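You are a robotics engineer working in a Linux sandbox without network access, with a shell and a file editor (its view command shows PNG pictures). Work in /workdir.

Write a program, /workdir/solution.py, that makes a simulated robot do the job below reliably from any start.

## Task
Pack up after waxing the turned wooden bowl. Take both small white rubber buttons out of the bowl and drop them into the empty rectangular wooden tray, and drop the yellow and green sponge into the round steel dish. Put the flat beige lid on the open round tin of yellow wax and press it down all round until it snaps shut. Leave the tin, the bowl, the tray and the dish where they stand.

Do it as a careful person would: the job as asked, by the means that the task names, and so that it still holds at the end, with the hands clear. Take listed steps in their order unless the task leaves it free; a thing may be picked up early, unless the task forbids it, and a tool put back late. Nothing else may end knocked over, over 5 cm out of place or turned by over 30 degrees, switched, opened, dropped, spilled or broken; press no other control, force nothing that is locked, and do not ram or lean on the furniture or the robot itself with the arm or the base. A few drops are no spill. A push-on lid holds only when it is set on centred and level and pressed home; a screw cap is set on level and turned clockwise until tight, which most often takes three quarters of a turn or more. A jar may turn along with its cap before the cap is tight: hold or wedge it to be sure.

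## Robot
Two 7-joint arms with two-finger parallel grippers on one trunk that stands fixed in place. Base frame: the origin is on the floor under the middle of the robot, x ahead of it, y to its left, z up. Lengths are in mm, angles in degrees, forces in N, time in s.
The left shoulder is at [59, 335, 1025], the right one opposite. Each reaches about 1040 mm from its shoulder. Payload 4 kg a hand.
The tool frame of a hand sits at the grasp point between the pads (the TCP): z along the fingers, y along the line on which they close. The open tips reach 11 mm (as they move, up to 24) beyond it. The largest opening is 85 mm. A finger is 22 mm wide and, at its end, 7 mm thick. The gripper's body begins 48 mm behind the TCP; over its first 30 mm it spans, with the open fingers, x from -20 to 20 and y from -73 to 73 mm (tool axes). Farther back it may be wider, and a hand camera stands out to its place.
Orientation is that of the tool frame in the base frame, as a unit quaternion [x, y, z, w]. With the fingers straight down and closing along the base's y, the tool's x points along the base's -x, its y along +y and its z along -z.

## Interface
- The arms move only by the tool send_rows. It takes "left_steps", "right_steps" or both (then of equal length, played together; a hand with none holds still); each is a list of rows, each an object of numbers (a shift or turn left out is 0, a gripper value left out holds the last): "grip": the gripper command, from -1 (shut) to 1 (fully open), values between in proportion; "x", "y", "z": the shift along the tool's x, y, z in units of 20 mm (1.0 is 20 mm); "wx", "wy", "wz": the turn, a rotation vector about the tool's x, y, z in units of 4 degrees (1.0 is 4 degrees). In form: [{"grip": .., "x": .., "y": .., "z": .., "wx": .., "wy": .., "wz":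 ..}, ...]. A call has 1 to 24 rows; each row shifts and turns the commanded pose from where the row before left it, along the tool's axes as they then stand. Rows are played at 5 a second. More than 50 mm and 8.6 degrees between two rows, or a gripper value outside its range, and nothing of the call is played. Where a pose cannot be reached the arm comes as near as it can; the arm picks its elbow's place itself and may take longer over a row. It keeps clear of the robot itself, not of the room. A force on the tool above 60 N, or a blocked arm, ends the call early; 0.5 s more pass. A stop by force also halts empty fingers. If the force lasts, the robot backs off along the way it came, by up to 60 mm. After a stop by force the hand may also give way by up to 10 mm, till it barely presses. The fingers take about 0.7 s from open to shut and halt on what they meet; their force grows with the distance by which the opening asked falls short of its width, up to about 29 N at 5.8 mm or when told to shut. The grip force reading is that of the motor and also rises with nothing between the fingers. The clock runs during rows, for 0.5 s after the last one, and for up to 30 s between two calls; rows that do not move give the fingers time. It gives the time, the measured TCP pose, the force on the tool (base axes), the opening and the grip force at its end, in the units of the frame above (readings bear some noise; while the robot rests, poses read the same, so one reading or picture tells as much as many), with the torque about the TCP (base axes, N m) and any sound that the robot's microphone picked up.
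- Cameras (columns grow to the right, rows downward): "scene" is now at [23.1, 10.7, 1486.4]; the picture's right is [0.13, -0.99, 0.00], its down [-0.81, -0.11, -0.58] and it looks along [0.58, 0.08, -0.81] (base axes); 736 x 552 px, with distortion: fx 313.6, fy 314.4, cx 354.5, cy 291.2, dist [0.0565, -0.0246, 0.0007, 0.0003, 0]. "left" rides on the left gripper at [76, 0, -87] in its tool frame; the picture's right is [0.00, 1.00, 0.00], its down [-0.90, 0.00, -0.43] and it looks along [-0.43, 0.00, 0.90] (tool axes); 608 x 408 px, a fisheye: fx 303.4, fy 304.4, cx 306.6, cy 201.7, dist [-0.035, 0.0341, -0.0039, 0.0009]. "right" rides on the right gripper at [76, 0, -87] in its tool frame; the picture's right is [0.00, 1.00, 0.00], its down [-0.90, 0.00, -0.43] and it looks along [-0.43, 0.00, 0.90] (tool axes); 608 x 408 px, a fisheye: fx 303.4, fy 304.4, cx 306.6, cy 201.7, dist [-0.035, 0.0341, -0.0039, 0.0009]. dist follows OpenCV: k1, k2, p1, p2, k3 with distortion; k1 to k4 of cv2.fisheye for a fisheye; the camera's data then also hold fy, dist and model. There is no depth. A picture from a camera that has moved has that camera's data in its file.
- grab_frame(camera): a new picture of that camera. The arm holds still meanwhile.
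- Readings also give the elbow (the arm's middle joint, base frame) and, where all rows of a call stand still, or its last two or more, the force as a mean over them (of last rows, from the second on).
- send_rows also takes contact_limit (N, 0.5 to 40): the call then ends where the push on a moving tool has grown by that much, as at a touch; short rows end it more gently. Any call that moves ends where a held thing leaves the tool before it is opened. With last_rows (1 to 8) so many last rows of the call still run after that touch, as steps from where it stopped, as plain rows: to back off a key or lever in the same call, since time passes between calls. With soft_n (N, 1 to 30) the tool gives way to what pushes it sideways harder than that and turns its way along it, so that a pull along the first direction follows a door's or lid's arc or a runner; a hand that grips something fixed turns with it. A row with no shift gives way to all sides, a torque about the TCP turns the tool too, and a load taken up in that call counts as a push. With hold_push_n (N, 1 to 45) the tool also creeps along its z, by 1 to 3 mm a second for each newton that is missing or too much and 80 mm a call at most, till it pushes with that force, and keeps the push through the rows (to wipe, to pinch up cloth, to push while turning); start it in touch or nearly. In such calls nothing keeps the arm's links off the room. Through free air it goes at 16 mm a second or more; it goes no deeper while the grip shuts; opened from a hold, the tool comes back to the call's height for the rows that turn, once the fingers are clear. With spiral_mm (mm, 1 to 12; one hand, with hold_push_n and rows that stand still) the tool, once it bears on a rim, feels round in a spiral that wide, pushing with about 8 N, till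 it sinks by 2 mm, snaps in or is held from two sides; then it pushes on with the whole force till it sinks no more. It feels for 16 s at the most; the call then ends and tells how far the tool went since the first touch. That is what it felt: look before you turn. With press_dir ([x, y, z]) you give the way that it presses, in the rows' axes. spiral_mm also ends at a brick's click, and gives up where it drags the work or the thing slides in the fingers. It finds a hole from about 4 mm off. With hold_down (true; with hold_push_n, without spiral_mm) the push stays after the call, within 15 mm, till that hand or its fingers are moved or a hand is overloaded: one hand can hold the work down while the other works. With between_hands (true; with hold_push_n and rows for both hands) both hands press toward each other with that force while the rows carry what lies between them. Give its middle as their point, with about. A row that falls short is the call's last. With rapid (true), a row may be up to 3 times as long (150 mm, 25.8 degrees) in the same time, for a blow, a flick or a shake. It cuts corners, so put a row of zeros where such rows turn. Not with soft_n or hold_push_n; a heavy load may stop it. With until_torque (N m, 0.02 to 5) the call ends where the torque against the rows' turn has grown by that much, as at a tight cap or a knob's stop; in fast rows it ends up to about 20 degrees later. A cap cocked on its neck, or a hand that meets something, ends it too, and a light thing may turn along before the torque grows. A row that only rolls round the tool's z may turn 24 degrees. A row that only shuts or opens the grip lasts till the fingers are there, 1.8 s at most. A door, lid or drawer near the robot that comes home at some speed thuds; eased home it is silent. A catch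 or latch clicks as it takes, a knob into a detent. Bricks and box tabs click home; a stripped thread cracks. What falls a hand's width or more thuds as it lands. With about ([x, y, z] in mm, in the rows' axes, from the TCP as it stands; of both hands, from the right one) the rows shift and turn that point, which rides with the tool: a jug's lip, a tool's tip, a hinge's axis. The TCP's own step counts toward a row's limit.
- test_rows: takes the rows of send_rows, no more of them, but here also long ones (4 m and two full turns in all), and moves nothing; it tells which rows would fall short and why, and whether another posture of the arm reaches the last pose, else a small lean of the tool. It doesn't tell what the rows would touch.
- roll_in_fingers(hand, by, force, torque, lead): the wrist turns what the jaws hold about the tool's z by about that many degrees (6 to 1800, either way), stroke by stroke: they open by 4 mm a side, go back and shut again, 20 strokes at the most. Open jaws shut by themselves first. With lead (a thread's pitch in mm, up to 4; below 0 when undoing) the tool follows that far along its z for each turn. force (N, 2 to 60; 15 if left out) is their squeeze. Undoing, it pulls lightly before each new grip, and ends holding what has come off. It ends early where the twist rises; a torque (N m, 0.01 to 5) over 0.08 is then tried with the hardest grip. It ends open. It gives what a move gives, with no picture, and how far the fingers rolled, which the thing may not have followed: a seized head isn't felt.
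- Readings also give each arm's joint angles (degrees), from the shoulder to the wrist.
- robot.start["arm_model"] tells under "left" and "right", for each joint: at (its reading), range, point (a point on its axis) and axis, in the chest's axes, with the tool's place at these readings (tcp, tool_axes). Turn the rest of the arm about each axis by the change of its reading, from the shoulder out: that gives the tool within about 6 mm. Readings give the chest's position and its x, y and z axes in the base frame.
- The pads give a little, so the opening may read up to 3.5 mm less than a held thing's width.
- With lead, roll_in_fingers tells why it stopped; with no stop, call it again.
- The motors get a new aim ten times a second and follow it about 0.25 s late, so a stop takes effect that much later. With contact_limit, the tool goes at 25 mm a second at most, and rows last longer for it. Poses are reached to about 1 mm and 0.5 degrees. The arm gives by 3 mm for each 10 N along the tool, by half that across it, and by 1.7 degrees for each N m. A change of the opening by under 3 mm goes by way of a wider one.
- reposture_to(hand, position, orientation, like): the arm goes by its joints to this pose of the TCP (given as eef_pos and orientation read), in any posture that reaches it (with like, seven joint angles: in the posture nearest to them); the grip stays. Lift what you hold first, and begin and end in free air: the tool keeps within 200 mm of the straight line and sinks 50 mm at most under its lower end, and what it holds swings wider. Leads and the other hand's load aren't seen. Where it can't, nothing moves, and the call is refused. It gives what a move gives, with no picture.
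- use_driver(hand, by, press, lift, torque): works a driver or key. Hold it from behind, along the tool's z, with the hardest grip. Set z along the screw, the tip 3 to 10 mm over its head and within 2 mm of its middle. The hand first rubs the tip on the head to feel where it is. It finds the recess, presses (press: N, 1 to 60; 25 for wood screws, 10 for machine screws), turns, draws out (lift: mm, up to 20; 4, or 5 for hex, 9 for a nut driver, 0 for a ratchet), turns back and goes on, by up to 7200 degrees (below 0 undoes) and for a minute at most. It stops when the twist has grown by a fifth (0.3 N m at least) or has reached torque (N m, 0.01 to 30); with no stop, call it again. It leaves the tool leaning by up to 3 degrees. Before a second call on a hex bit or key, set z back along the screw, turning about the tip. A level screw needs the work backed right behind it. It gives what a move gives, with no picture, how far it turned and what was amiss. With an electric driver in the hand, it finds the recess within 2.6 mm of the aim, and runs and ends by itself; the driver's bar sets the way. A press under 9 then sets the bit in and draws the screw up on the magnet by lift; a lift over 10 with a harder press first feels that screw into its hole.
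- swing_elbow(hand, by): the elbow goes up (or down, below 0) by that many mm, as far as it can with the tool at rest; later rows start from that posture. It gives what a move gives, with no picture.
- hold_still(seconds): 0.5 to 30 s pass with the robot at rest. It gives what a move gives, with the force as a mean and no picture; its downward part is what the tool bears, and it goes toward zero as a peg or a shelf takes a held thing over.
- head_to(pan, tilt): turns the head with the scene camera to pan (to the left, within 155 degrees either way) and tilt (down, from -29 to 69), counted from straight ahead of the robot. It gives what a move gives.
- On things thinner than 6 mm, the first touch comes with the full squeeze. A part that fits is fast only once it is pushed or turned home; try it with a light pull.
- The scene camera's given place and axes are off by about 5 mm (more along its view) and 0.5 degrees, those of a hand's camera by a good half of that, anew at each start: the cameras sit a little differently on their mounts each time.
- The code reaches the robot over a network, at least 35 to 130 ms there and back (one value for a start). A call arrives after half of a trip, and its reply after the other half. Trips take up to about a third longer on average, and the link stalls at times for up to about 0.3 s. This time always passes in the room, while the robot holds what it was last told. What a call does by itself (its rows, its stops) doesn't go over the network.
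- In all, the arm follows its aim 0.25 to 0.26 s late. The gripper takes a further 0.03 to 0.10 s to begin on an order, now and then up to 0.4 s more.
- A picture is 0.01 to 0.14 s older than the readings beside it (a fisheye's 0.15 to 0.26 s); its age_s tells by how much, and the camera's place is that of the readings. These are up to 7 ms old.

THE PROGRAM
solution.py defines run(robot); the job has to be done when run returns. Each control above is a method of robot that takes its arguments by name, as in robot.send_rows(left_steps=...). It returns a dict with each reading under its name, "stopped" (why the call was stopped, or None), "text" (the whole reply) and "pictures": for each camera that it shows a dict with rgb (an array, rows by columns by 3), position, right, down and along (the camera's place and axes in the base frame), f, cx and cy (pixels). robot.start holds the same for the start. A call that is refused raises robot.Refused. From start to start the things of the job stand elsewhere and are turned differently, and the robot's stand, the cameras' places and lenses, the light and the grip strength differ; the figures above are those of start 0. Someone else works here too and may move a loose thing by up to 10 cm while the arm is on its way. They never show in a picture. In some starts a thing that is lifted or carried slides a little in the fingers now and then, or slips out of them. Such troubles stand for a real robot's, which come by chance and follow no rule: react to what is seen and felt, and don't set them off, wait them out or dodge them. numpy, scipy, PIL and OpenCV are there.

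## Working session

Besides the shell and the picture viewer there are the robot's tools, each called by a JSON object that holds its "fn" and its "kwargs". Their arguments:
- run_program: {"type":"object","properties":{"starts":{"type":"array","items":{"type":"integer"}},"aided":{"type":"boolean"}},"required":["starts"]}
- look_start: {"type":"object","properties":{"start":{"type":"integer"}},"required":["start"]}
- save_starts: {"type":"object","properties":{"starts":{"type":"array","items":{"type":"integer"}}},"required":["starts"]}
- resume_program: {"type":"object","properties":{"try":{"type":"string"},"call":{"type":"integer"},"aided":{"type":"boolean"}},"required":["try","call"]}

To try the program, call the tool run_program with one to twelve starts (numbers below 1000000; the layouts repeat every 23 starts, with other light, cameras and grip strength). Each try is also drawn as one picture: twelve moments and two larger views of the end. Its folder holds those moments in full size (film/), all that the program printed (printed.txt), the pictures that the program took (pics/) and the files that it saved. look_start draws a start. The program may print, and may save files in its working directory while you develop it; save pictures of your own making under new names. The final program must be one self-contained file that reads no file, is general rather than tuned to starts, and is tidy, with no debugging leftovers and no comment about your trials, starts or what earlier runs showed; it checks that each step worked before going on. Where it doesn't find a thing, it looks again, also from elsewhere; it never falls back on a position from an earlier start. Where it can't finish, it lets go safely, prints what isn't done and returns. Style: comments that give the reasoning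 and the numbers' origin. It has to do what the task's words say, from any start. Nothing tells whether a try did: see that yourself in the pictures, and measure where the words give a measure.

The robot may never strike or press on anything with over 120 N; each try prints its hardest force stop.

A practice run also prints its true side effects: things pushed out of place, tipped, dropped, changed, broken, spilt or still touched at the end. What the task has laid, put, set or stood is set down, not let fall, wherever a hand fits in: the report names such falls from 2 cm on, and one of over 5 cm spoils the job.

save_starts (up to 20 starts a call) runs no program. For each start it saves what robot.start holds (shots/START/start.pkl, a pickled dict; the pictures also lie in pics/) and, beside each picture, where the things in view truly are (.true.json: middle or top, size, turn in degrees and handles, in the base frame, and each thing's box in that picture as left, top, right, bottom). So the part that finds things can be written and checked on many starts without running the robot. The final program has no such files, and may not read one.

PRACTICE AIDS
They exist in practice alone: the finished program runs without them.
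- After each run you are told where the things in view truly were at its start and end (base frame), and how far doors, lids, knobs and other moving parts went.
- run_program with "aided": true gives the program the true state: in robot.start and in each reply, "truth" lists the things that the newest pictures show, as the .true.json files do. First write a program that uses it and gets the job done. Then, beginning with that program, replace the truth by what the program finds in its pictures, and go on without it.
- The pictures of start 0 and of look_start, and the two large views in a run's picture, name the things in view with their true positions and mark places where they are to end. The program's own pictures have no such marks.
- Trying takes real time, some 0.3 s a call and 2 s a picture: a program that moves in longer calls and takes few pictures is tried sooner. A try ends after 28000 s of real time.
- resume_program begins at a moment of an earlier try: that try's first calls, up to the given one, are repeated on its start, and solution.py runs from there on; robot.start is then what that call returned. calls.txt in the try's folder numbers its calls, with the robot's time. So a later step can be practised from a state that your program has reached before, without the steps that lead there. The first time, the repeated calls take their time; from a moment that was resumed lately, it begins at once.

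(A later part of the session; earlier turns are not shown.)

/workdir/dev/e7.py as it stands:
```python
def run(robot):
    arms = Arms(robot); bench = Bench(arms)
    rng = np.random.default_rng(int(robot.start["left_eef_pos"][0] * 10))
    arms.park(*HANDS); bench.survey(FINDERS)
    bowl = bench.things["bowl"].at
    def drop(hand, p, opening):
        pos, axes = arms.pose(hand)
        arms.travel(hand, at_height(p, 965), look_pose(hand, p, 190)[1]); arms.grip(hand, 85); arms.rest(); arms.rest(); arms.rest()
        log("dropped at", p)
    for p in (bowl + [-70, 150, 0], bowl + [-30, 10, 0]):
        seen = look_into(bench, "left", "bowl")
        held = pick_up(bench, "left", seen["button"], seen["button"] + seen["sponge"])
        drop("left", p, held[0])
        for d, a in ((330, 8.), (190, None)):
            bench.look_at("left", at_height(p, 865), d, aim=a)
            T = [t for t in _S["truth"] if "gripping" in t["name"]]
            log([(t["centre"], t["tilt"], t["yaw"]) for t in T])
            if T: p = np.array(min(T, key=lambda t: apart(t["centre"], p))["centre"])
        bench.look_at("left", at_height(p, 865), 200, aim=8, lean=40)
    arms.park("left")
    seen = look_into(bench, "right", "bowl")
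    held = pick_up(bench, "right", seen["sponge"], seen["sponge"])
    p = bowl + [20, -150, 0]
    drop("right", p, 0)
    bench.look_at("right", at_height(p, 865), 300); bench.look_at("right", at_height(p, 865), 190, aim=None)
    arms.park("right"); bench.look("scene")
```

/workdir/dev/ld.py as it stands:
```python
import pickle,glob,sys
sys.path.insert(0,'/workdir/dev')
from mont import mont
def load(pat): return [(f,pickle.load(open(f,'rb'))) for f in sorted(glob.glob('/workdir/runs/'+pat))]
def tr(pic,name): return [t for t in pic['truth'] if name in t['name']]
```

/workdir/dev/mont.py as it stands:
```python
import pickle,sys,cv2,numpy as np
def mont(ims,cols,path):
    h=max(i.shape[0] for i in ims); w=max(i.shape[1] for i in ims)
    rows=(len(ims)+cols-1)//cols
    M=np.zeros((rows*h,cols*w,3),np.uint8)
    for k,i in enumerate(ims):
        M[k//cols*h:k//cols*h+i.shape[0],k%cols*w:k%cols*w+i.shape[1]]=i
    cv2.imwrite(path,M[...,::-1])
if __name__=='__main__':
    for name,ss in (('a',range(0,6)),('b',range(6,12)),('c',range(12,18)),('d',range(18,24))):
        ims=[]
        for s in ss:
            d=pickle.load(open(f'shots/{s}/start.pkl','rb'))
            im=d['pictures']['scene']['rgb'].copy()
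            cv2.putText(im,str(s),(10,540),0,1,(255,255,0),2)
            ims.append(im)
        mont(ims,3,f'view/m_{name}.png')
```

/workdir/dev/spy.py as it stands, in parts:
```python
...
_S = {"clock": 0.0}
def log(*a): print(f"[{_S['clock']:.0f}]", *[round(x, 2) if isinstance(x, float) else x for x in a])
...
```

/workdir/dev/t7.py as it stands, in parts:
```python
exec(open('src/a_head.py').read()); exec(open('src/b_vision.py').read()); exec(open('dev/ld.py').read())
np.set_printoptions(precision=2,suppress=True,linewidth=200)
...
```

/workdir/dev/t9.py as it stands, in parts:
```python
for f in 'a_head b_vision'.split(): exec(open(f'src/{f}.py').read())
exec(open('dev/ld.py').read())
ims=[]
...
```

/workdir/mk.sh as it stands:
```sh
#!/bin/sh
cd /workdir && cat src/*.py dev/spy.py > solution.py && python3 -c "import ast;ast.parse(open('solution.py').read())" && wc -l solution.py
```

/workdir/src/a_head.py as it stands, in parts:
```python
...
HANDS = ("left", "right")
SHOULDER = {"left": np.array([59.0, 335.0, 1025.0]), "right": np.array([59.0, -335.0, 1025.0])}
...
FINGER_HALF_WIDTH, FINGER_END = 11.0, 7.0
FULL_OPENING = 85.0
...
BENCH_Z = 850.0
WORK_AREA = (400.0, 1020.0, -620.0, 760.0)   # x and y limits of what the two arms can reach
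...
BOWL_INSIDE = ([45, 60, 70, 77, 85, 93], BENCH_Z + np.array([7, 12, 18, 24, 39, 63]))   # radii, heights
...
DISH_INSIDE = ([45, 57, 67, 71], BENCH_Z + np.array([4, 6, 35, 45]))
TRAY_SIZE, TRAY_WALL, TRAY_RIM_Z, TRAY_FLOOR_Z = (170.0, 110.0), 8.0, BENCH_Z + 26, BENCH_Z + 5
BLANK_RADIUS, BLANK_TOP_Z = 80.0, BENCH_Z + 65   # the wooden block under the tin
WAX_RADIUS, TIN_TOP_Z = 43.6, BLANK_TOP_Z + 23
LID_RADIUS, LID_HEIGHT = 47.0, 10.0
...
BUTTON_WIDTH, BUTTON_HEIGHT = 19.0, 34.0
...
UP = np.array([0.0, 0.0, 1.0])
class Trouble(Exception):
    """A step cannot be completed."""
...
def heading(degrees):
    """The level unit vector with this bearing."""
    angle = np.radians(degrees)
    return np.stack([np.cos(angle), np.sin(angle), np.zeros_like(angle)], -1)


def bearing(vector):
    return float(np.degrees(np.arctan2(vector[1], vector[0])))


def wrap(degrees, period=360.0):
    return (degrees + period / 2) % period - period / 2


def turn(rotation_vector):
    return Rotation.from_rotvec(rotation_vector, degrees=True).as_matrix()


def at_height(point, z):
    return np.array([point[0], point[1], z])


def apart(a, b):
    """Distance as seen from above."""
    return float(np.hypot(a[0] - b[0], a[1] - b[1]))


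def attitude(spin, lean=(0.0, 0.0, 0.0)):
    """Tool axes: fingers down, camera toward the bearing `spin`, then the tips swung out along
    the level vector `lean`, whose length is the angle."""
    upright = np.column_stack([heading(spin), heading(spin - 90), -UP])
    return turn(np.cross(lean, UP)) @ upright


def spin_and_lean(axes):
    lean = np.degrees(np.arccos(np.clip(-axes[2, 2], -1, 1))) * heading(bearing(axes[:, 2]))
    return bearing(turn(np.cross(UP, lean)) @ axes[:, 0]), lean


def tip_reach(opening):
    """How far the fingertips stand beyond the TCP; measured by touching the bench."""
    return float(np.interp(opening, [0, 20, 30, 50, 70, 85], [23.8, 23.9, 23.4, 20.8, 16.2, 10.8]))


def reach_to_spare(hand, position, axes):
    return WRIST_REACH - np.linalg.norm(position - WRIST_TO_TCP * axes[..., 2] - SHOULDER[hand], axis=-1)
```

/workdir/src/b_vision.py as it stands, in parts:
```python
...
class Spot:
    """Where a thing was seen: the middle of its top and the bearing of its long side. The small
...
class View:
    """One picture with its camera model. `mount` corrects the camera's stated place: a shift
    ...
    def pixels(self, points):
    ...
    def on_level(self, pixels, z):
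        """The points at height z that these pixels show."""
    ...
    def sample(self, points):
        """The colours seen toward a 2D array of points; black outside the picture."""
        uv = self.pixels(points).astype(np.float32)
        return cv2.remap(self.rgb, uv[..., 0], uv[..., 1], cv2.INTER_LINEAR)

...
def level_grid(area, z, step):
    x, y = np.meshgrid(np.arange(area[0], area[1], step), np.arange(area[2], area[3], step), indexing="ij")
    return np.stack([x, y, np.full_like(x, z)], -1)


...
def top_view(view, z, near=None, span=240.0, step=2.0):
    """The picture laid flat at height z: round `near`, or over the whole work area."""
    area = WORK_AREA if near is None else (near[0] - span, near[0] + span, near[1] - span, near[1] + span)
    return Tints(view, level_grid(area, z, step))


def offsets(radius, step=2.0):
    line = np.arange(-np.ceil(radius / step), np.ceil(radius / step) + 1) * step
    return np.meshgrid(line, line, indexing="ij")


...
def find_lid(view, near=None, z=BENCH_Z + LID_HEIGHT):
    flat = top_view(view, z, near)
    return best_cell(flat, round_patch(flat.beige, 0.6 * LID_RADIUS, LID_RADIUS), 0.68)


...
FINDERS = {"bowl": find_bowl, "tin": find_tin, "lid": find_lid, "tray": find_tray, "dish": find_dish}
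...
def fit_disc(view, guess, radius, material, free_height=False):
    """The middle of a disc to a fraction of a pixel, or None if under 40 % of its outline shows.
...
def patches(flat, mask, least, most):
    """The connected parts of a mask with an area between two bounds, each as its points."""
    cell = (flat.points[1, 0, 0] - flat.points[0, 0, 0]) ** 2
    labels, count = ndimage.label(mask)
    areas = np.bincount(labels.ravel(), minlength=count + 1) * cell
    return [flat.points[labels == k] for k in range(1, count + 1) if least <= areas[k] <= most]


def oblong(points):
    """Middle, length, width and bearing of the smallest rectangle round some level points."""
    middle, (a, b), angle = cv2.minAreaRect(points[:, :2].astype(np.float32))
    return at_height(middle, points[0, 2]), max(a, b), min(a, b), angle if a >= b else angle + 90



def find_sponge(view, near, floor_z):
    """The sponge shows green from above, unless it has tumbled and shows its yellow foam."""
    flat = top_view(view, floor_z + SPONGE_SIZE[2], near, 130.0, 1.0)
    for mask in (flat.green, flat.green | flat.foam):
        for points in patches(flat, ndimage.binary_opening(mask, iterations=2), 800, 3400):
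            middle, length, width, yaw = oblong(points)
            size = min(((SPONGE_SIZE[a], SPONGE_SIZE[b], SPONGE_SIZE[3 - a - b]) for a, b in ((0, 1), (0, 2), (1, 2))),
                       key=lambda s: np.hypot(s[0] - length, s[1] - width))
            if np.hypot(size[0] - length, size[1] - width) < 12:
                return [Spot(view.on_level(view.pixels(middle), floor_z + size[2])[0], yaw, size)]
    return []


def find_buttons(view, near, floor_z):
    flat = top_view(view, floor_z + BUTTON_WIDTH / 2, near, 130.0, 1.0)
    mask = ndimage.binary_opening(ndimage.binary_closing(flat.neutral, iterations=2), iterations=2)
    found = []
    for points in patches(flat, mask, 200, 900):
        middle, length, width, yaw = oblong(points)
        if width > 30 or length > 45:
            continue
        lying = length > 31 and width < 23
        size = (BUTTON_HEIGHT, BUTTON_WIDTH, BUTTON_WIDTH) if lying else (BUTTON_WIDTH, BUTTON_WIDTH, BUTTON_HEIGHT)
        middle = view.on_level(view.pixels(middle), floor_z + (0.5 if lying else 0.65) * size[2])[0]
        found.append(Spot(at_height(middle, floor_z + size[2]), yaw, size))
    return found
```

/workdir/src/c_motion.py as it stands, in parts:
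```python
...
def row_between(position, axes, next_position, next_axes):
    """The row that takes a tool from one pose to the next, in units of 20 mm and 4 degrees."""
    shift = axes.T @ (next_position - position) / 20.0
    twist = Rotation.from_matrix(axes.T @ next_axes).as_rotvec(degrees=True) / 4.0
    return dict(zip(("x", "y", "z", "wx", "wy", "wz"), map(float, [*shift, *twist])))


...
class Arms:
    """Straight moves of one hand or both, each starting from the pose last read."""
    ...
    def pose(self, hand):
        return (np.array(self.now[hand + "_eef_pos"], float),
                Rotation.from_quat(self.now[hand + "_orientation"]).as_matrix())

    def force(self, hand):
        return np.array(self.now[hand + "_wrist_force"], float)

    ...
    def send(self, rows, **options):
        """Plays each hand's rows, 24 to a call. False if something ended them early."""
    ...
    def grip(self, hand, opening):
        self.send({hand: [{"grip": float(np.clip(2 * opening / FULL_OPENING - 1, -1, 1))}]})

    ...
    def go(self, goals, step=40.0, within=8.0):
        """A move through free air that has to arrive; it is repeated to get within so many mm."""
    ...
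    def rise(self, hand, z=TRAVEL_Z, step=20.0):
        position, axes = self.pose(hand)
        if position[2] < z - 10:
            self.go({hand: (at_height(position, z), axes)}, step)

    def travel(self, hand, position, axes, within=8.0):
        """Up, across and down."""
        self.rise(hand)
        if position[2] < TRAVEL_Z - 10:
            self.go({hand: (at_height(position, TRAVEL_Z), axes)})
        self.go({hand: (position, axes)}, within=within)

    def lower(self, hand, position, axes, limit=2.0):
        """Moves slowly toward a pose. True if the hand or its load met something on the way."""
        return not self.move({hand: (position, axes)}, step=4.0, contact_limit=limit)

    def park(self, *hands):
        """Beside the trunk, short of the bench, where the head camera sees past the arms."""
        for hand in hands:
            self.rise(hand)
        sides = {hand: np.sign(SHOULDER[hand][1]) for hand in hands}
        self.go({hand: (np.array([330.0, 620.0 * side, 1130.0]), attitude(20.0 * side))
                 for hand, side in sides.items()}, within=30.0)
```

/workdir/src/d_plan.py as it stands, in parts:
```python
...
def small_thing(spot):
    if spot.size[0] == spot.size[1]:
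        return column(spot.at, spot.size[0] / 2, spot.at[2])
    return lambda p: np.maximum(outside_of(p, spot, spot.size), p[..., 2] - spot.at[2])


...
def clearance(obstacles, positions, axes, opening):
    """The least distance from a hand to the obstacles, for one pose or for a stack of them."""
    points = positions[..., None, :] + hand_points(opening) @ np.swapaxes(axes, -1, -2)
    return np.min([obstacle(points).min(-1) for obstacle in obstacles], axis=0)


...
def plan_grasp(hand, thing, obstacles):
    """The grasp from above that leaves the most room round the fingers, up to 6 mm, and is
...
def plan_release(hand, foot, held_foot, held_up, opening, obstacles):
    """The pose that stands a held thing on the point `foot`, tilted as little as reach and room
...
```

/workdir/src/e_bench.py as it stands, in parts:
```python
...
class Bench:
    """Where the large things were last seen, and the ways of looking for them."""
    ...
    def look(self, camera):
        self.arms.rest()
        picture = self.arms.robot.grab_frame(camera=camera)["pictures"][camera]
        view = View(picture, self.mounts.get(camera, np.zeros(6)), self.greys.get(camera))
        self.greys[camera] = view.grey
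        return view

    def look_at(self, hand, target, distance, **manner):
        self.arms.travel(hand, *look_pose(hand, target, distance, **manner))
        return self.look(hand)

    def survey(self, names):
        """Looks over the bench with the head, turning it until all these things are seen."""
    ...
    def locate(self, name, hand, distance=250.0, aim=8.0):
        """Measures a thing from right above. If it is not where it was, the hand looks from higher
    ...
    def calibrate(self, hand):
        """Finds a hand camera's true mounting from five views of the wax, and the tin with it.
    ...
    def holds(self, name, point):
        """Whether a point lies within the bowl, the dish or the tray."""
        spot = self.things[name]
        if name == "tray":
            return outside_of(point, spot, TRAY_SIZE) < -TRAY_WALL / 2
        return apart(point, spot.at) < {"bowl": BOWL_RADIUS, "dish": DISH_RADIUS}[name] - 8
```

View /workdir/view/a.png

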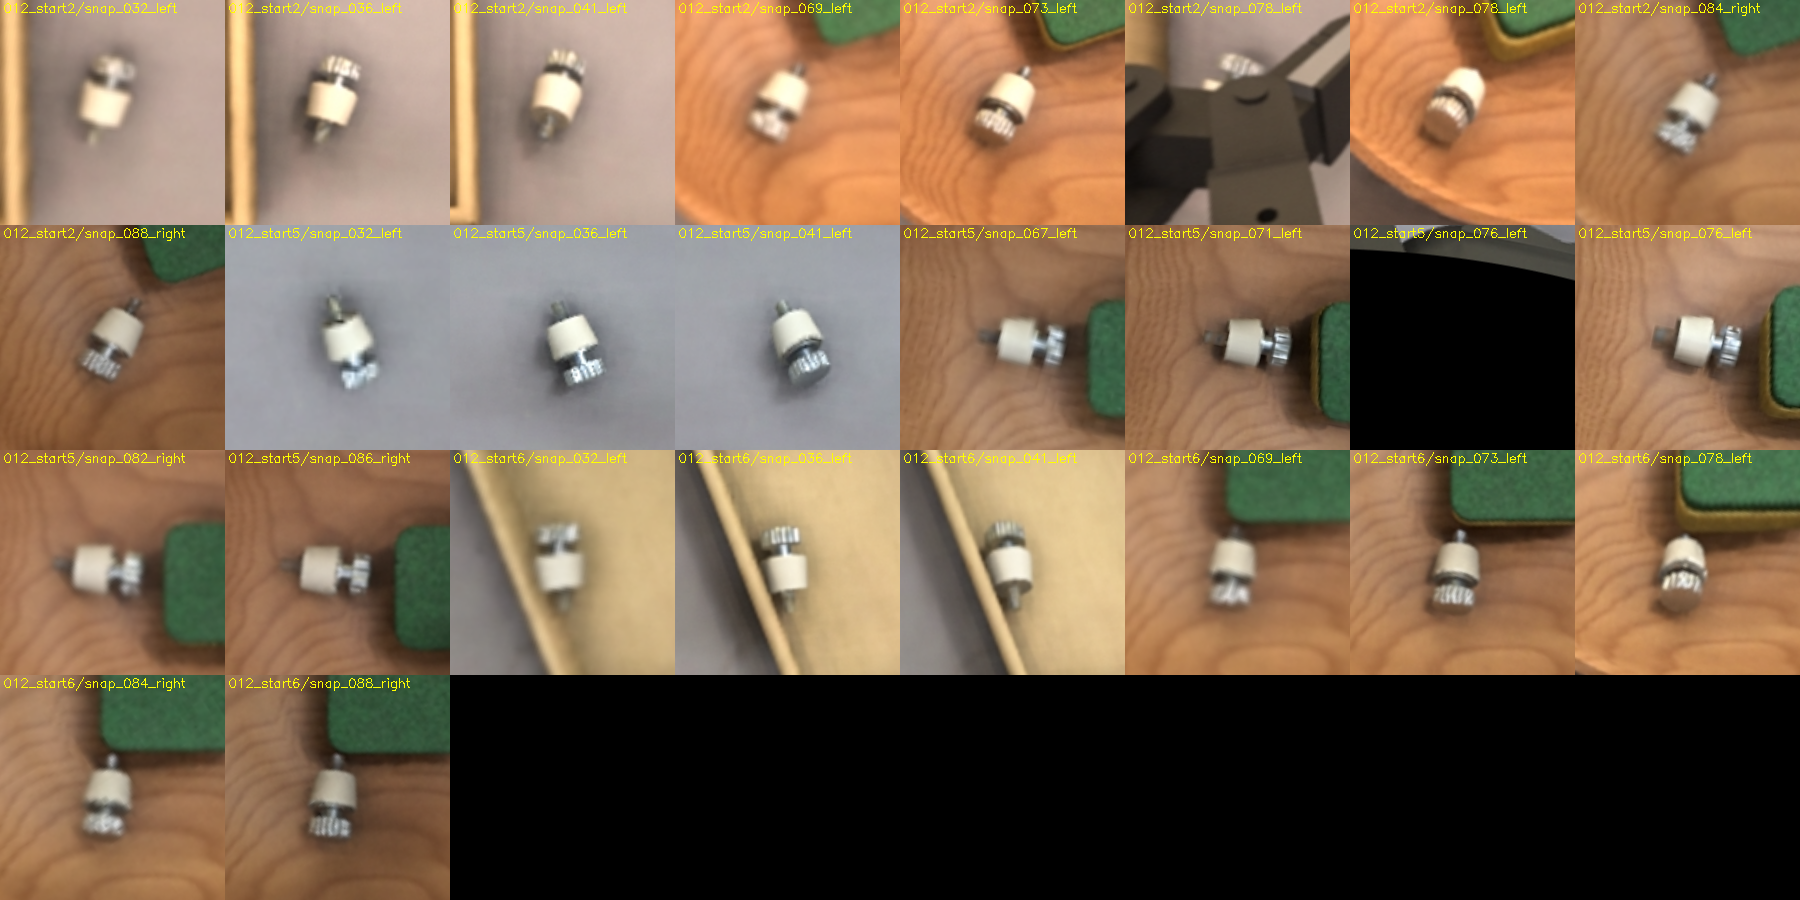

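```bash
cd /workdir && python3 - <<'EOF'
s=open('src/b_vision.py').read()
i=s.index('def find_buttons')
s=s[:i]+'''def over_surroundings(values):
    """How far each cell of a 1 mm grid lies above the median of the 6 cm round it."""
    levels = np.clip(values * 80 + 128, 0, 255).astype(np.uint8)
    return (levels.astype(np.float32) - cv2.medianBlur(levels, 61)) / 80


def find_buttons(view, near, floor_z, span=110.0):
    """A button is a pale spot, less yellow than wood round it or brighter than the bench. From
    above, a standing one is round; a lying one shows 27 mm of rubber and head, and a thin stud."""
    flat = top_view(view, floor_z + BUTTON_WIDTH / 2, near, span, 1.0)
    pale = flat.lit & (abs(flat.red) < 0.2) & (flat.yellow > -0.2) & (flat.yellow < 0.3)
    mask = pale & ((over_surroundings(flat.yellow) < -0.17) | (over_surroundings(flat.light) > 0.13))
    for operation, radius in ((cv2.MORPH_CLOSE, 4), (cv2.MORPH_OPEN, 4)):
        mask = cv2.morphologyEx(mask.astype(np.uint8), operation, (np.hypot(*offsets(radius, 1.0)) <= radius).astype(np.uint8))
    found = []
    for points in patches(flat, mask, 150, 650):
        middle = points.mean(0)
        spread, directions = np.linalg.eigh(np.cov(points[:, :2].T))
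        width, length = 3.75 * np.sqrt(spread)      # between a disc's 4 and a rectangle's 3.46
        if not (11 < width < 25 and length < 40):
            continue
        lying = length > 1.35 * width
        size = (BUTTON_HEIGHT, BUTTON_WIDTH, BUTTON_WIDTH) if lying else (BUTTON_WIDTH, BUTTON_WIDTH, BUTTON_HEIGHT)
        middle = view.on_level(view.pixels(middle), floor_z + (0.5 if lying else 0.7) * size[2])[0]
        found.append(Spot(at_height(middle, floor_z + size[2]), bearing(directions[:, 1]), size))
        found[-1].dbg = (round(length), round(width), len(points))
    return found
'''
open('src/b_vision.py','w').write(s)
EOF
cat > dev/t10.py <<'EOF'
for f in 'a_head b_vision'.split(): exec(open(f'src/{f}.py').read())
exec(open('dev/ld.py').read())
np.set_printoptions(precision=1,suppress=True,linewidth=200)
ims=[];n=0;R={True:[],False:[]}
def crop(v,c,txt):
    g=level_grid((c[0]-45,c[0]+45,c[1]-45,c[1]+45),c[2],0.4)
    im=v.sample(g)[::-1,::-1].astype(np.uint8).copy()
    for k,x in enumerate(txt): cv2.putText(im,x,(3,12+14*k),0,0.42,(255,255,0),1)
    ims.append(im)
for pat in sys.argv[1:]:
 for f,p in load(pat):
  if p['cam']=='scene': continue
  v=View(p); T=tr(p,'gripping'); below=at_height(v.eye,865)
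  if v.axes[2,2]>-0.9: continue
  F=find_buttons(v,below,855,150)
  for t in T:
    c=np.array(t['centre'],float)
    if apart(v.eye,c)>0.35*(v.eye[2]-c[2]) or c[2]>880: continue
    n+=1; s=min(F,key=lambda s:apart(s.at,c),default=None); ly=t['tilt']>45
    if s is None or apart(s.at,c)>12: crop(v,c,[f[14:-4],'missed']); continue
    R[ly].append((s.dbg[0]/s.dbg[1],*s.dbg,apart(s.at,c),abs(wrap(s.yaw-t['yaw'],180))))
    if ly!=(s.size[2]<30): crop(v,c,[f[14:-4],'pose '+str(s.dbg)])
  for s in F:
    if min([apart(s.at,t['centre']) for t in T],default=99)>12: crop(v,s.at-[0,0,10],[f[14:-4],'false '+str(s.dbg)])
print(n,len(ims))
for k in R: print(k,len(R[k]),'ratio,len,wid,area,err,yaw\n',np.percentile(R[k],[0,10,50,90,100],axis=0).round(2))
if ims: mont(ims[:40],8,'view/a.png')
EOF
python3 dev/t10.py '01[12]*/snap*'
```

```text
79 265
True 24 ratio,len,wid,area,err,yaw
 [[  1.1  17.   14.  244.    0.5  29.1]
 [  1.6  24.9  15.  316.6   2.8  31.6]
 [  1.7  28.   16.5 402.    5.   67.7]
 [  1.9  30.7  18.  467.2   7.6  86.2]
 [  2.1  31.   18.  483.    8.5  87.9]]
False 55 ratio,len,wid,area,err,yaw
 [[  1.   18.   16.  279.    1.4   0.7]
 [  1.1  19.   18.  310.8   1.7  10.9]
 [  1.1  20.   19.  341.    3.5  29.3]
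 [  1.3  27.   21.6 540.8   5.6  49.2]
 [  1.7  29.   23.  557.    6.7  60.7]]
```

View /workdir/view/a.png

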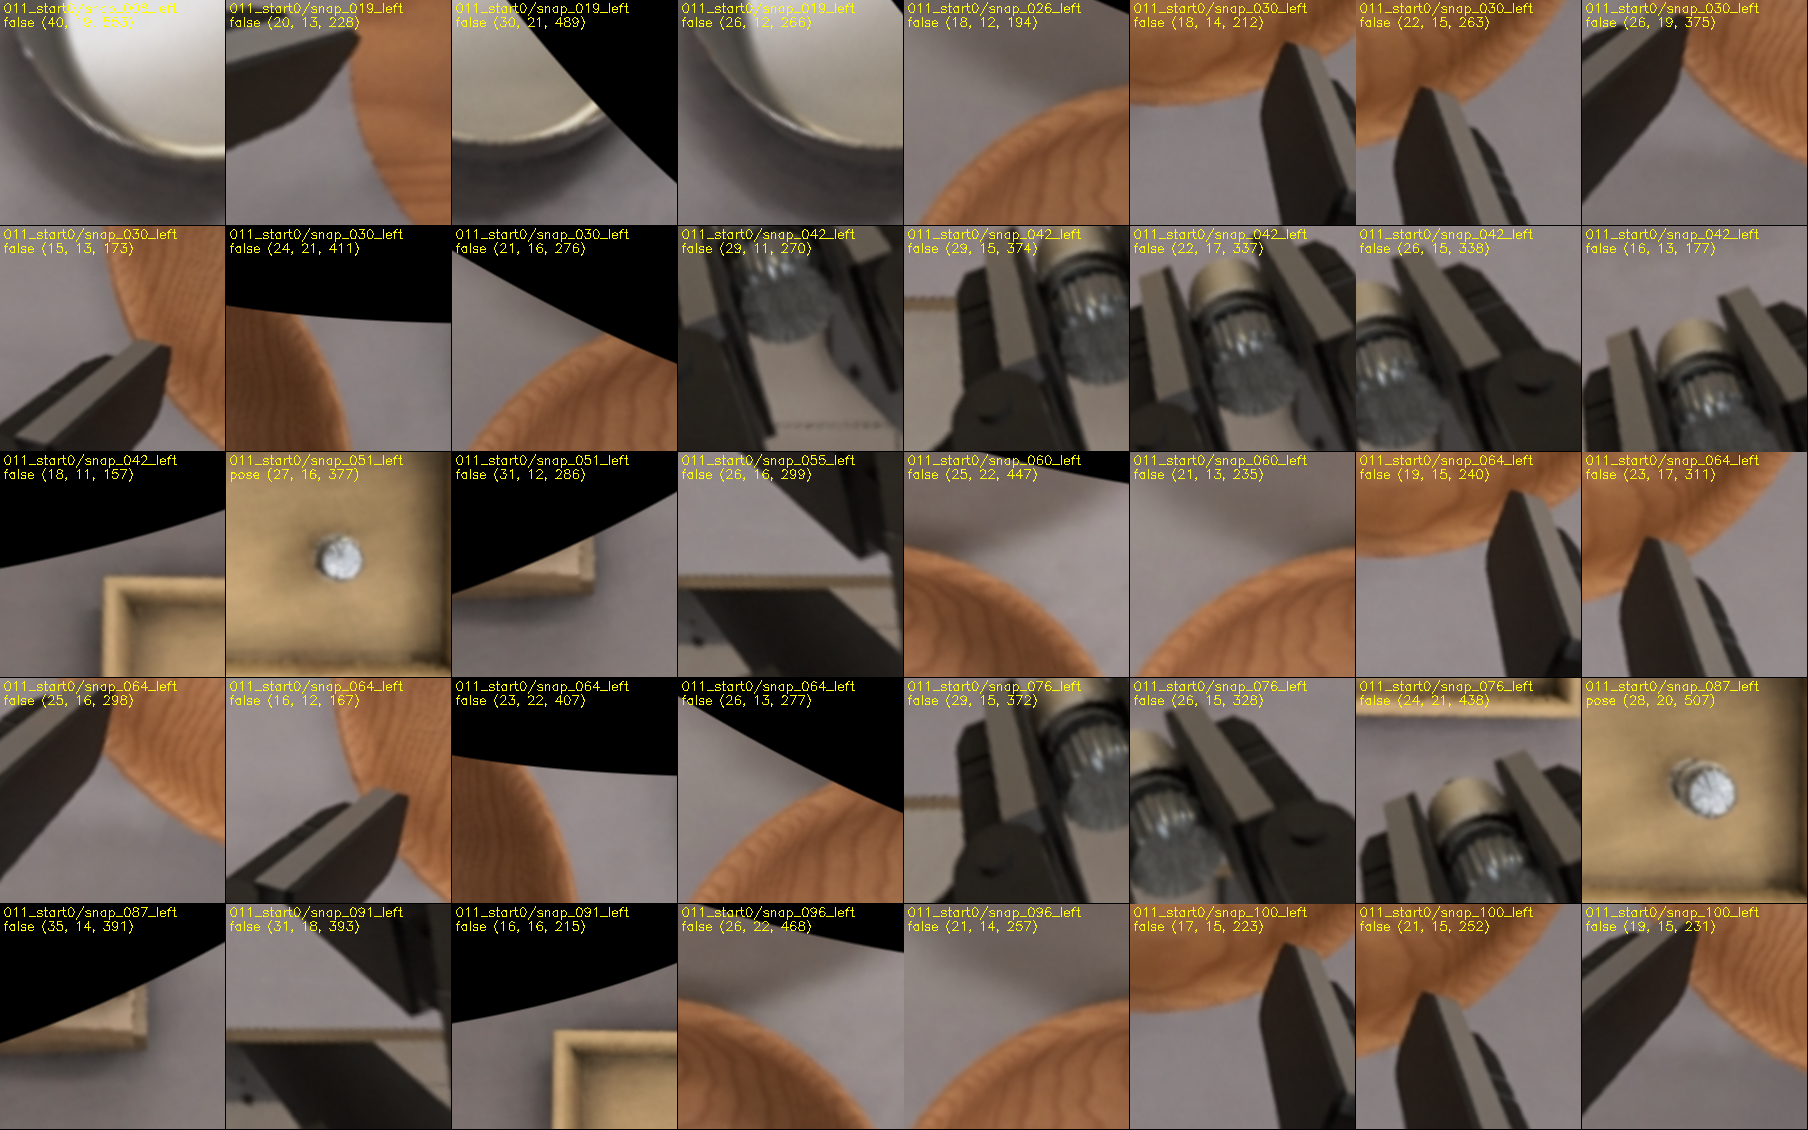

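```bash
cd /workdir && python3 - <<'EOF'
s=open('src/b_vision.py').read()
i=s.index('def over_surroundings')
s=s[:i]+'''def morph(image, operation, radius):
    disc = np.hypot(*offsets(radius, 1.0)) <= radius
    return cv2.morphologyEx(image.astype(np.float32), operation, disc.astype(np.uint8))


def button_patches(flat):
    """On wood a button is a spot less yellow than everything round it. On the grey bench it is
    a spot of bright rubber and glinting steel with plain bench round most of it."""
    pale = flat.lit & (abs(flat.red) < 0.2) & (flat.yellow > -0.2) & (flat.yellow < 0.3)
    glint = ndimage.gaussian_gradient_magnitude(flat.light, 0.8) > 0.06
    on_wood = pale & (morph(flat.yellow, cv2.MORPH_BLACKHAT, 22) > 0.15)
    on_bench = pale & (glint | (morph(flat.light, cv2.MORPH_TOPHAT, 14) > 0.15) & (flat.light > 0.05))
    for mask in (on_wood, on_bench):
        labels, count = ndimage.label(morph(morph(mask, cv2.MORPH_CLOSE, 3), cv2.MORPH_OPEN, 4))
        for patch in (labels == k for k in range(1, count + 1)):
            if not 170 < patch.sum() < 1100:
                continue
            away = ndimage.distance_transform_edt(~patch)
            ring = (away > 3) & (away < 9)
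            if mask is on_wood:
                stands_out = np.mean(flat.yellow[ring] > np.median(flat.yellow[patch]) + 0.12) > 0.85
            else:
                shine = np.percentile(flat.light[patch], 75)
                stands_out = shine > 0.05 and np.mean((flat.bench & ~glint & (flat.light < shine - 0.1))[ring]) > 0.6
            if stands_out:
                yield flat.points[patch]


def find_buttons(view, near, floor_z, span=110.0):
    """From above, a standing button is round; a lying one shows 27 mm of rubber and head, and
    a thin stud. A patch too large for one button is two that touch."""
    found = []
    for patch in button_patches(top_view(view, floor_z + BUTTON_WIDTH / 2, near, span, 1.0)):
        along = (patch - patch.mean(0)) @ heading(oblong(patch)[3])
        for points in ([patch] if len(patch) < 620 else [patch[along < 0], patch[along >= 0]]):
            spread, directions = np.linalg.eigh(np.cov(points[:, :2].T))
            width, length = 3.75 * np.sqrt(spread)      # between a disc's 4 and a rectangle's 3.46
            if not (11 < width < 25 and length < 40):
                continue
            size = (BUTTON_WIDTH, BUTTON_WIDTH, BUTTON_HEIGHT)
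            size, seen_at = (size[::-1], 0.5) if length > 1.35 * width else (size, 0.7)
            middle = view.on_level(view.pixels(points.mean(0)), floor_z + seen_at * size[2])[0]
            found.append(Spot(at_height(middle, floor_z + size[2]), bearing(directions[:, 1]), size))
            found[-1].dbg = (round(length), round(width), len(points))
    return found
'''
open('src/b_vision.py','w').write(s)
EOF
time python3 dev/t10.py '01[12]*/snap*'
```

```text
79 11
True 24 ratio,len,wid,area,err,yaw
 [[  1.2  23.   15.  348.    0.6   1.3]
 [  1.5  27.3  17.  392.7   1.4  26.4]
 [  1.7  29.5  18.  446.5   4.8  65.7]
 [  1.8  31.   19.  497.8   7.7  88.4]
 [  1.9  32.   21.  584.    8.5  89.7]]
False 55 ratio,len,wid,area,err,yaw
 [[  1.   19.   18.  303.    1.4   0.2]
 [  1.   19.4  19.  324.8   1.7   2.9]
 [  1.1  21.   20.  381.    3.4  32. ]
 [  1.3  28.   21.  517.2   5.1  54.8]
 [  1.3  28.   22.  567.    5.4  72.2]]
real	0m17.442s
user	0m15.443s
sys	0m1.117s
```

View /workdir/view/a.png

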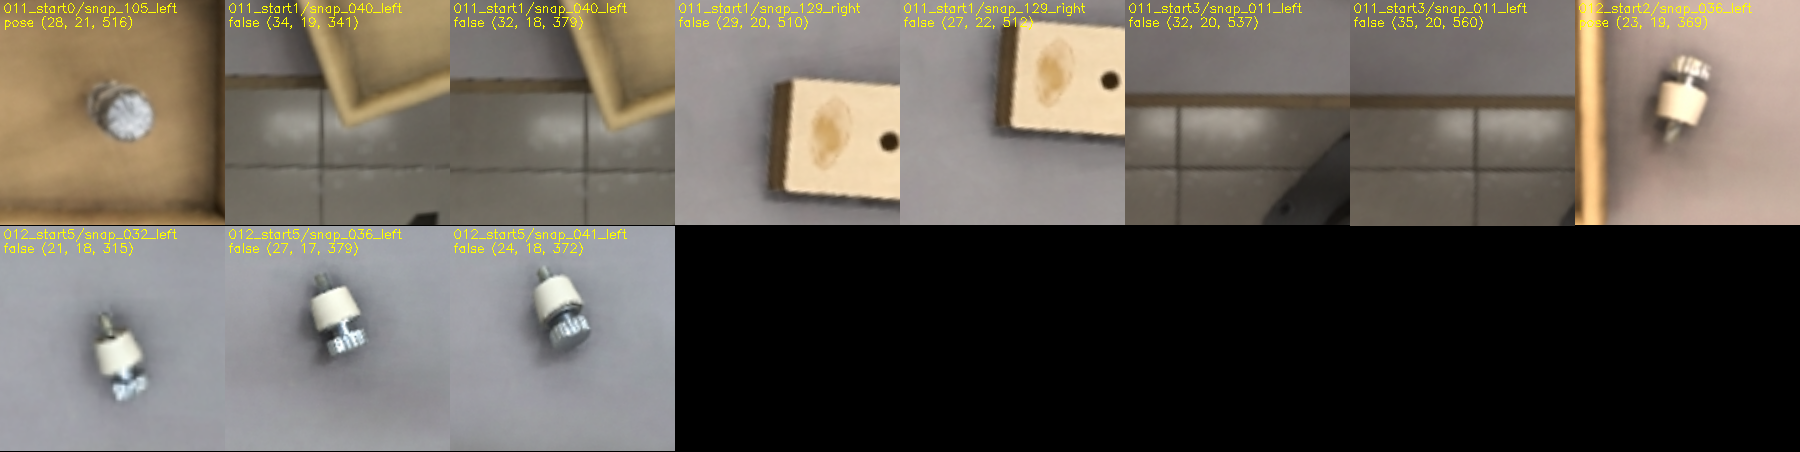

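```bash
cd /workdir && python3 - <<'EOF'
s=open('src/b_vision.py').read()
s=s.replace('''                stands_out = shine > 0.05 and np.mean((flat.bench & ~glint & (flat.light < shine - 0.1))[ring]) > 0.6
''','''                duller = flat.light[ring] < shine - 0.1
                plain = (flat.bench & ~glint & (flat.light > -0.45))[ring]
                stands_out = shine > 0.05 and np.mean(plain & duller) > 0.5 and np.mean(pale[ring] & ~duller) < 0.1
''').replace("length > 1.35 * width","length > 1.27 * width")
s=s.replace('''def find_sponge(view, near, floor_z):''','''def find_sponge(view, near, floor_z, span=110.0):''').replace("near, 130.0, 1.0)","near, span, 1.0)")
open('src/b_vision.py','w').write(s)
EOF
python3 dev/t10.py '01[12]*/snap*' | head -1
cat > src/f_small.py <<'EOF'


# ================================ The buttons and the sponge ================================

FLOORS = {"bowl": BOWL_INSIDE[1][0], "dish": DISH_INSIDE[1][0], "tray": TRAY_FLOOR_Z}
SMALL_FINDERS = {"button": find_buttons, "sponge": find_sponge}
EMPTY_GRIP = 2.0        # the sponge is squeezed to about 4 mm; less than this is nothing


def contents(bench, view, kind, container):
    found = SMALL_FINDERS[kind](view, bench.things[container].at, FLOORS[container])
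    return [thing for thing in found if bench.holds(container, thing.at)]


def look_into(bench, hand, container):
    """Looks straight down into a container, and gives the small things in it by kind."""
    bench.arms.grip(hand, FULL_OPENING)
    bench.locate(container, hand)
    view = bench.look_at(hand, at_height(bench.things[container].at, FLOORS[container] + 25), 190.0, aim=None)
    return {kind: contents(bench, view, kind, container) for kind in SMALL_FINDERS}


def look_for_stray(bench, hand, kind, container, lost_at):
    """Searches the bench for a fallen thing, in a ring of views round the place where it was lost
    (a button rolls 10 cm and more). Each find is confirmed from right above."""
    def strays(view, near, span):
        found = SMALL_FINDERS[kind](view, near, bench.floor_under(near) if span < 100 else BENCH_Z, span)
        return sorted((thing for thing in found if not bench.holds(container, thing.at)),
                      key=lambda thing: apart(thing.at, near))

    for shift in [np.zeros(3), *(190.0 * heading(np.arange(0.0, 360.0, 60.0)))]:
        middle = at_height(lost_at + shift, BENCH_Z)
        middle[0] = np.clip(middle[0], WORK_AREA[0] + 100, 800.0)       # short of the tall tools at the back
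        if apart(middle, SHOULDER[hand]) > 860:
            continue
        for candidate in strays(bench.look_at(hand, middle, 330.0, aim=None), middle, 170.0):
            if apart(candidate.at, SHOULDER[hand]) < 900:
                confirmed = strays(bench.look_at(hand, candidate.at, 200.0, aim=None), candidate.at, 60.0)
                if confirmed:
                    return confirmed[:1]
    return []


def pick_up(bench, hand, choices, neighbours):
    """Takes the easiest of these things. Gives the opening that frees it, and its foot and its
    upright in tool axes."""
    arms = bench.arms
    plans = []
    for thing in choices:
        obstacles = bench.obstacles() + [small_thing(other) for other in neighbours if other is not thing]
        plans.append((*plan_grasp(hand, thing, obstacles), thing))
    _, position, axes, opening, thing = max(plans, key=lambda plan: plan[0])
    log("plan", _, position, spin_and_lean(axes), opening, thing.at, thing.size)
    arms.grip(hand, opening)
    arms.travel(hand, position + (thing.size[2] + 4) * UP, axes, within=1.5)
    arms.lower(hand, position, axes)
    log("at", arms.pose(hand)[0] - position, arms.force(hand))
    if arms.pose(hand)[0][2] > position[2] + thing.size[2] / 2:
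        raise Trouble("the fingers met something on the way down")
    arms.grip(hand, 0.0)
    log("gripped", arms.opening(hand), arms.force(hand))
    if arms.opening(hand) < EMPTY_GRIP:
        raise Trouble("the fingers closed on nothing")
    position, axes = arms.pose(hand)
    return opening, axes.T @ (thing.at - thing.size[2] * UP - position), axes.T @ UP


def set_down(bench, hand, kind, container, opening, held_foot, held_up):
    """Lowers the held thing until it touches the container's floor, and only then lets go."""
    arms = bench.arms
    touched_early = None
    for _ in range(3):
        view = bench.locate(container, hand, aim=14.0)
        if arms.opening(hand) < EMPTY_GRIP:
            raise Trouble("it slipped out")
        spot = bench.things[container]
        foot = at_height(spot.at, FLOORS[container])
        if container == "tray":     # one button to each half, so that they do not meet
            there = contents(bench, view, kind, container)
            foot = max((foot + along * heading(spot.yaw) for along in (-30.0, 30.0)),
                       key=lambda point: min([apart(point, other.at) for other in there], default=0.0))
        position, axes = plan_release(hand, foot, held_foot, held_up, opening, bench.obstacles())
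        arms.travel(hand, position + 50 * UP, axes, within=3.0)
        touched = arms.lower(hand, position - 10 * UP, axes)
        log("set", touched, arms.pose(hand)[0] - position, spin_and_lean(axes), arms.opening(hand))
        # An early touch is the rim of a container that was moved, or else the thing has slid
        # down in the fingers: a second look tells which.
        if arms.pose(hand)[0][2] < position[2] + 13 or touched_early is not None and apart(touched_early, foot) < 6:
            arms.grip(hand, opening)
            arms.rise(hand)
            return
        touched_early = foot
    raise Trouble(f"the floor of the {container} cannot be reached")


def put_away(bench, hand, kind, count, container):
    """Moves things of one kind until the hand camera sees all of them in their container."""
    arms = bench.arms
    lost_at = bench.things[container].at if container in bench.things else None
    for _ in range(count + 5):
        try:
            if arms.opening(hand) < EMPTY_GRIP:
                arms.grip(hand, FULL_OPENING)
            seen = look_into(bench, hand, "bowl")
            choices = seen[kind]
            if not choices:
                if len(look_into(bench, hand, container)[kind]) >= count:
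                    return
                choices = look_for_stray(bench, hand, kind, container, lost_at)
            if not choices:
                continue
            held = pick_up(bench, hand, choices, seen["button"] + seen["sponge"])
            try:
                set_down(bench, hand, kind, container, *held)
            finally:
                lost_at = arms.pose(hand)[0]
            there = look_into(bench, hand, container)[kind]
            log("there", [(t.at, t.size[2]) for t in there])
            if len(there) >= count:
                return
        except Trouble as trouble:
            print(f"Trying again with the {kind}: {trouble}.")
            arms.rise(hand)
    raise Trouble(f"not every {kind} is in the {container}")
EOF
cat >> src/e_bench.py <<'EOF'

    def floor_under(self, point):
        for name, inside in (("bowl", BOWL_INSIDE), ("dish", DISH_INSIDE)):
            if name in self.things and self.holds(name, point):
                return float(np.interp(apart(point, self.things[name].at), *inside))
        if "tray" in self.things and self.holds("tray", point):
            return TRAY_FLOOR_Z
        if "blank" in self.things and apart(point, self.things["blank"].at) < BLANK_RADIUS:
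            return BLANK_TOP_Z
        return BENCH_Z
EOF
cat > src/g_lid.py <<'EOF'


# ================================ The lid ================================

# The lid is 94 mm wide and a gripper opens to 85, so it is held at three points of its side: by
# the edges of the right hand's two parted pads, and across from them by one left fingertip. The
# left hand leans far over, as the two hands would not fit side by side.
NEST_OPENING, PROP_OPENING, PROP_LEAN = 50.0, 14.0, 46.0
NEST_DEPTH = FINGER_HALF_WIDTH + np.sqrt(LID_RADIUS ** 2 - (NEST_OPENING / 2) ** 2)    # TCP to lid's axis
TIP_LIFT = 1.0          # the fingertips stay this far above the lid's underside
LID_SQUEEZE = 8.0


def lid_hold(foot, line, gap=0.0):
    """Both hands' poses round a lid whose underside has its middle at `foot`. `line` is the
    bearing from the right hand to the left one."""
    out, lean = heading(line), np.radians(PROP_LEAN)
    nest = foot - (NEST_DEPTH + gap) * out + (tip_reach(NEST_OPENING) + TIP_LIFT) * UP
    axes = attitude(line + 90, -PROP_LEAN * out)
    edge = foot + (LID_RADIUS + gap) * out + (TIP_LIFT + FINGER_END * np.sin(lean)) * UP
    prop = edge - tip_reach(PROP_OPENING) * axes[:, 2] - PROP_OPENING / 2 * (np.cos(lean) * out - np.sin(lean) * UP)
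    return {"left": (prop, axes), "right": (nest, attitude(line))}


def choose_line(foot, obstacles, liked):
    """The bearing for the hold that both arms reach and that keeps both hands clear."""
    def merit(line):
        poses = lid_hold(foot, line, 8.0)
        room = min(clearance(obstacles, *poses[hand], opening)
                   for hand, opening in zip(HANDS, (PROP_OPENING, NEST_OPENING)))
        spare = min(reach_to_spare(hand, *poses[hand]) for hand in HANDS)
        return min(room, 12.0) + min(spare, 10.0) - 0.05 * abs(line - liked)
    return max(np.arange(70.0, 161.0, 5.0), key=merit)


def shift_rows(arms, hand, shift, count, spin=0.0):
    axes = arms.pose(hand)[1]
    poses = [(t * shift, turn(t * spin * UP) @ axes) for t in np.linspace(0, 1, count + 1)]
    return [row_between(*a, *b) for a, b in zip(poses, poses[1:])]


def held_foot(arms):
    """The middle of the held lid's underside, as the right hand's pose tells it."""
    position, axes = arms.pose("right")
    return position + axes @ (NEST_DEPTH, 0.0, tip_reach(NEST_OPENING) + TIP_LIFT)


def carry(arms, shift, spin=0.0, rows=1):
    """Shifts and turns the lid while the hands keep pressing toward each other."""
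    count = int(np.ceil(max(rows, np.linalg.norm(shift) / 10.0, abs(spin) / 2.0)))
    position, axes = arms.pose("right")
    if not arms.send({hand: shift_rows(arms, hand, shift, count, spin) for hand in HANDS}, between_hands=True,
                     hold_push_n=LID_SQUEEZE, about=(axes.T @ (held_foot(arms) - position)).tolist()):
        raise Trouble(f"the carry ended early: {arms.now['stopped']}")


def measure_lid(view, near, z):
    spot = find_lid(view, near, z)
    return spot and fit_disc(view, spot.at, LID_RADIUS, "beige")


def take_lid(bench):
    arms = bench.arms
    bench.locate("lid", "right")
    foot = at_height(bench.things["lid"].at, BENCH_Z)
    line = choose_line(foot, bench.obstacles(), 125.0)
    poses = lid_hold(foot + 50 * UP, line, 7.0)
    for hand, opening in (("right", NEST_OPENING), ("left", PROP_OPENING)):
        arms.grip(hand, opening)
        arms.travel(hand, *poses[hand])
    top = measure_lid(bench.look("right"), foot, BENCH_Z + LID_HEIGHT)
    log("line", line, "lid", foot, top, T("wax tin lid"))
    if top is None or apart(top, foot) > 12:
        raise Trouble("the lid has moved")
    foot = at_height(top, BENCH_Z)
    arms.go(lid_hold(foot + 8 * UP, line, 6.0), step=15.0, within=1.5)
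    poses = lid_hold(foot, line, 1.5)
    for hand, (position, axes) in lid_hold(foot - 5 * UP, line, 6.0).items():
        touched = arms.lower(hand, position, axes)
        log(hand, "touch", touched, arms.pose(hand)[0] - position - 5 * UP)
        if touched:
            poses[hand][0][2] = arms.pose(hand)[0][2] + TIP_LIFT
    arms.go(poses, step=3.0, within=1.0)
    log("before", [arms.pose(h)[0] - poses[h][0] for h in HANDS])
    carry(arms, 0 * UP, rows=10)
    rel(arms, "squeezed")
    level = arms.pose("left")[0][2] - arms.pose("right")[0][2]
    return line, level


def rel(arms, what):
    log(what, "foot", held_foot(arms), "dz", arms.pose("left")[0][2] - arms.pose("right")[0][2], "apart", apart(arms.pose("left")[0], arms.pose("right")[0]),
        [arms.force(h) for h in HANDS], [arms.opening(h) for h in HANDS], "calls", _S["calls"])


def T(name):
    return [(t["centre"], t["tilt"]) for t in _S.get("truth", []) if name in t["name"]]


def close_tin(bench):
    arms = bench.arms
    bench.look("right")
    line, level = take_lid(bench)
    tin = bench.things["tin"].at
    carry(arms, at_height(held_foot(arms), TIN_TOP_Z + 45) - held_foot(arms))
    rel(arms, "lifted")
    line2 = choose_line(tin, bench.obstacles()[:3], 105.0)
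    carry(arms, at_height(tin, TIN_TOP_Z + 45) - held_foot(arms), line2 - line)
    rel(arms, "over")
    bench.look("left")
    carry(arms, at_height(tin, TIN_TOP_Z + 8) - held_foot(arms))
    for k in range(3):
        rel(arms, "hover")
        top = held_foot(arms) + LID_HEIGHT * UP
        view = bench.look("right")
        log("   lid", fit_disc(view, top, LID_RADIUS, "beige"), fit_disc(view, top, LID_RADIUS, "beige", True), T("wax tin lid"), "tin", tin, T("tin of"))
        sag = level - (arms.pose("left")[0][2] - arms.pose("right")[0][2])
        arms.send({"left": shift_rows(arms, "left", sag * UP, 2)})
    rel(arms, "end")
EOF
cat > src/z_run.py <<'EOF'


def run(robot):
    arms = Arms(robot)
    bench = Bench(arms)
    arms.park(*HANDS)
    bench.survey(FINDERS)
    bench.calibrate("left")
    arms.park("left")
    bench.calibrate("right")
    close_tin(bench)
EOF
./mk.sh
```

```text
79 20
1028 solution.py
```

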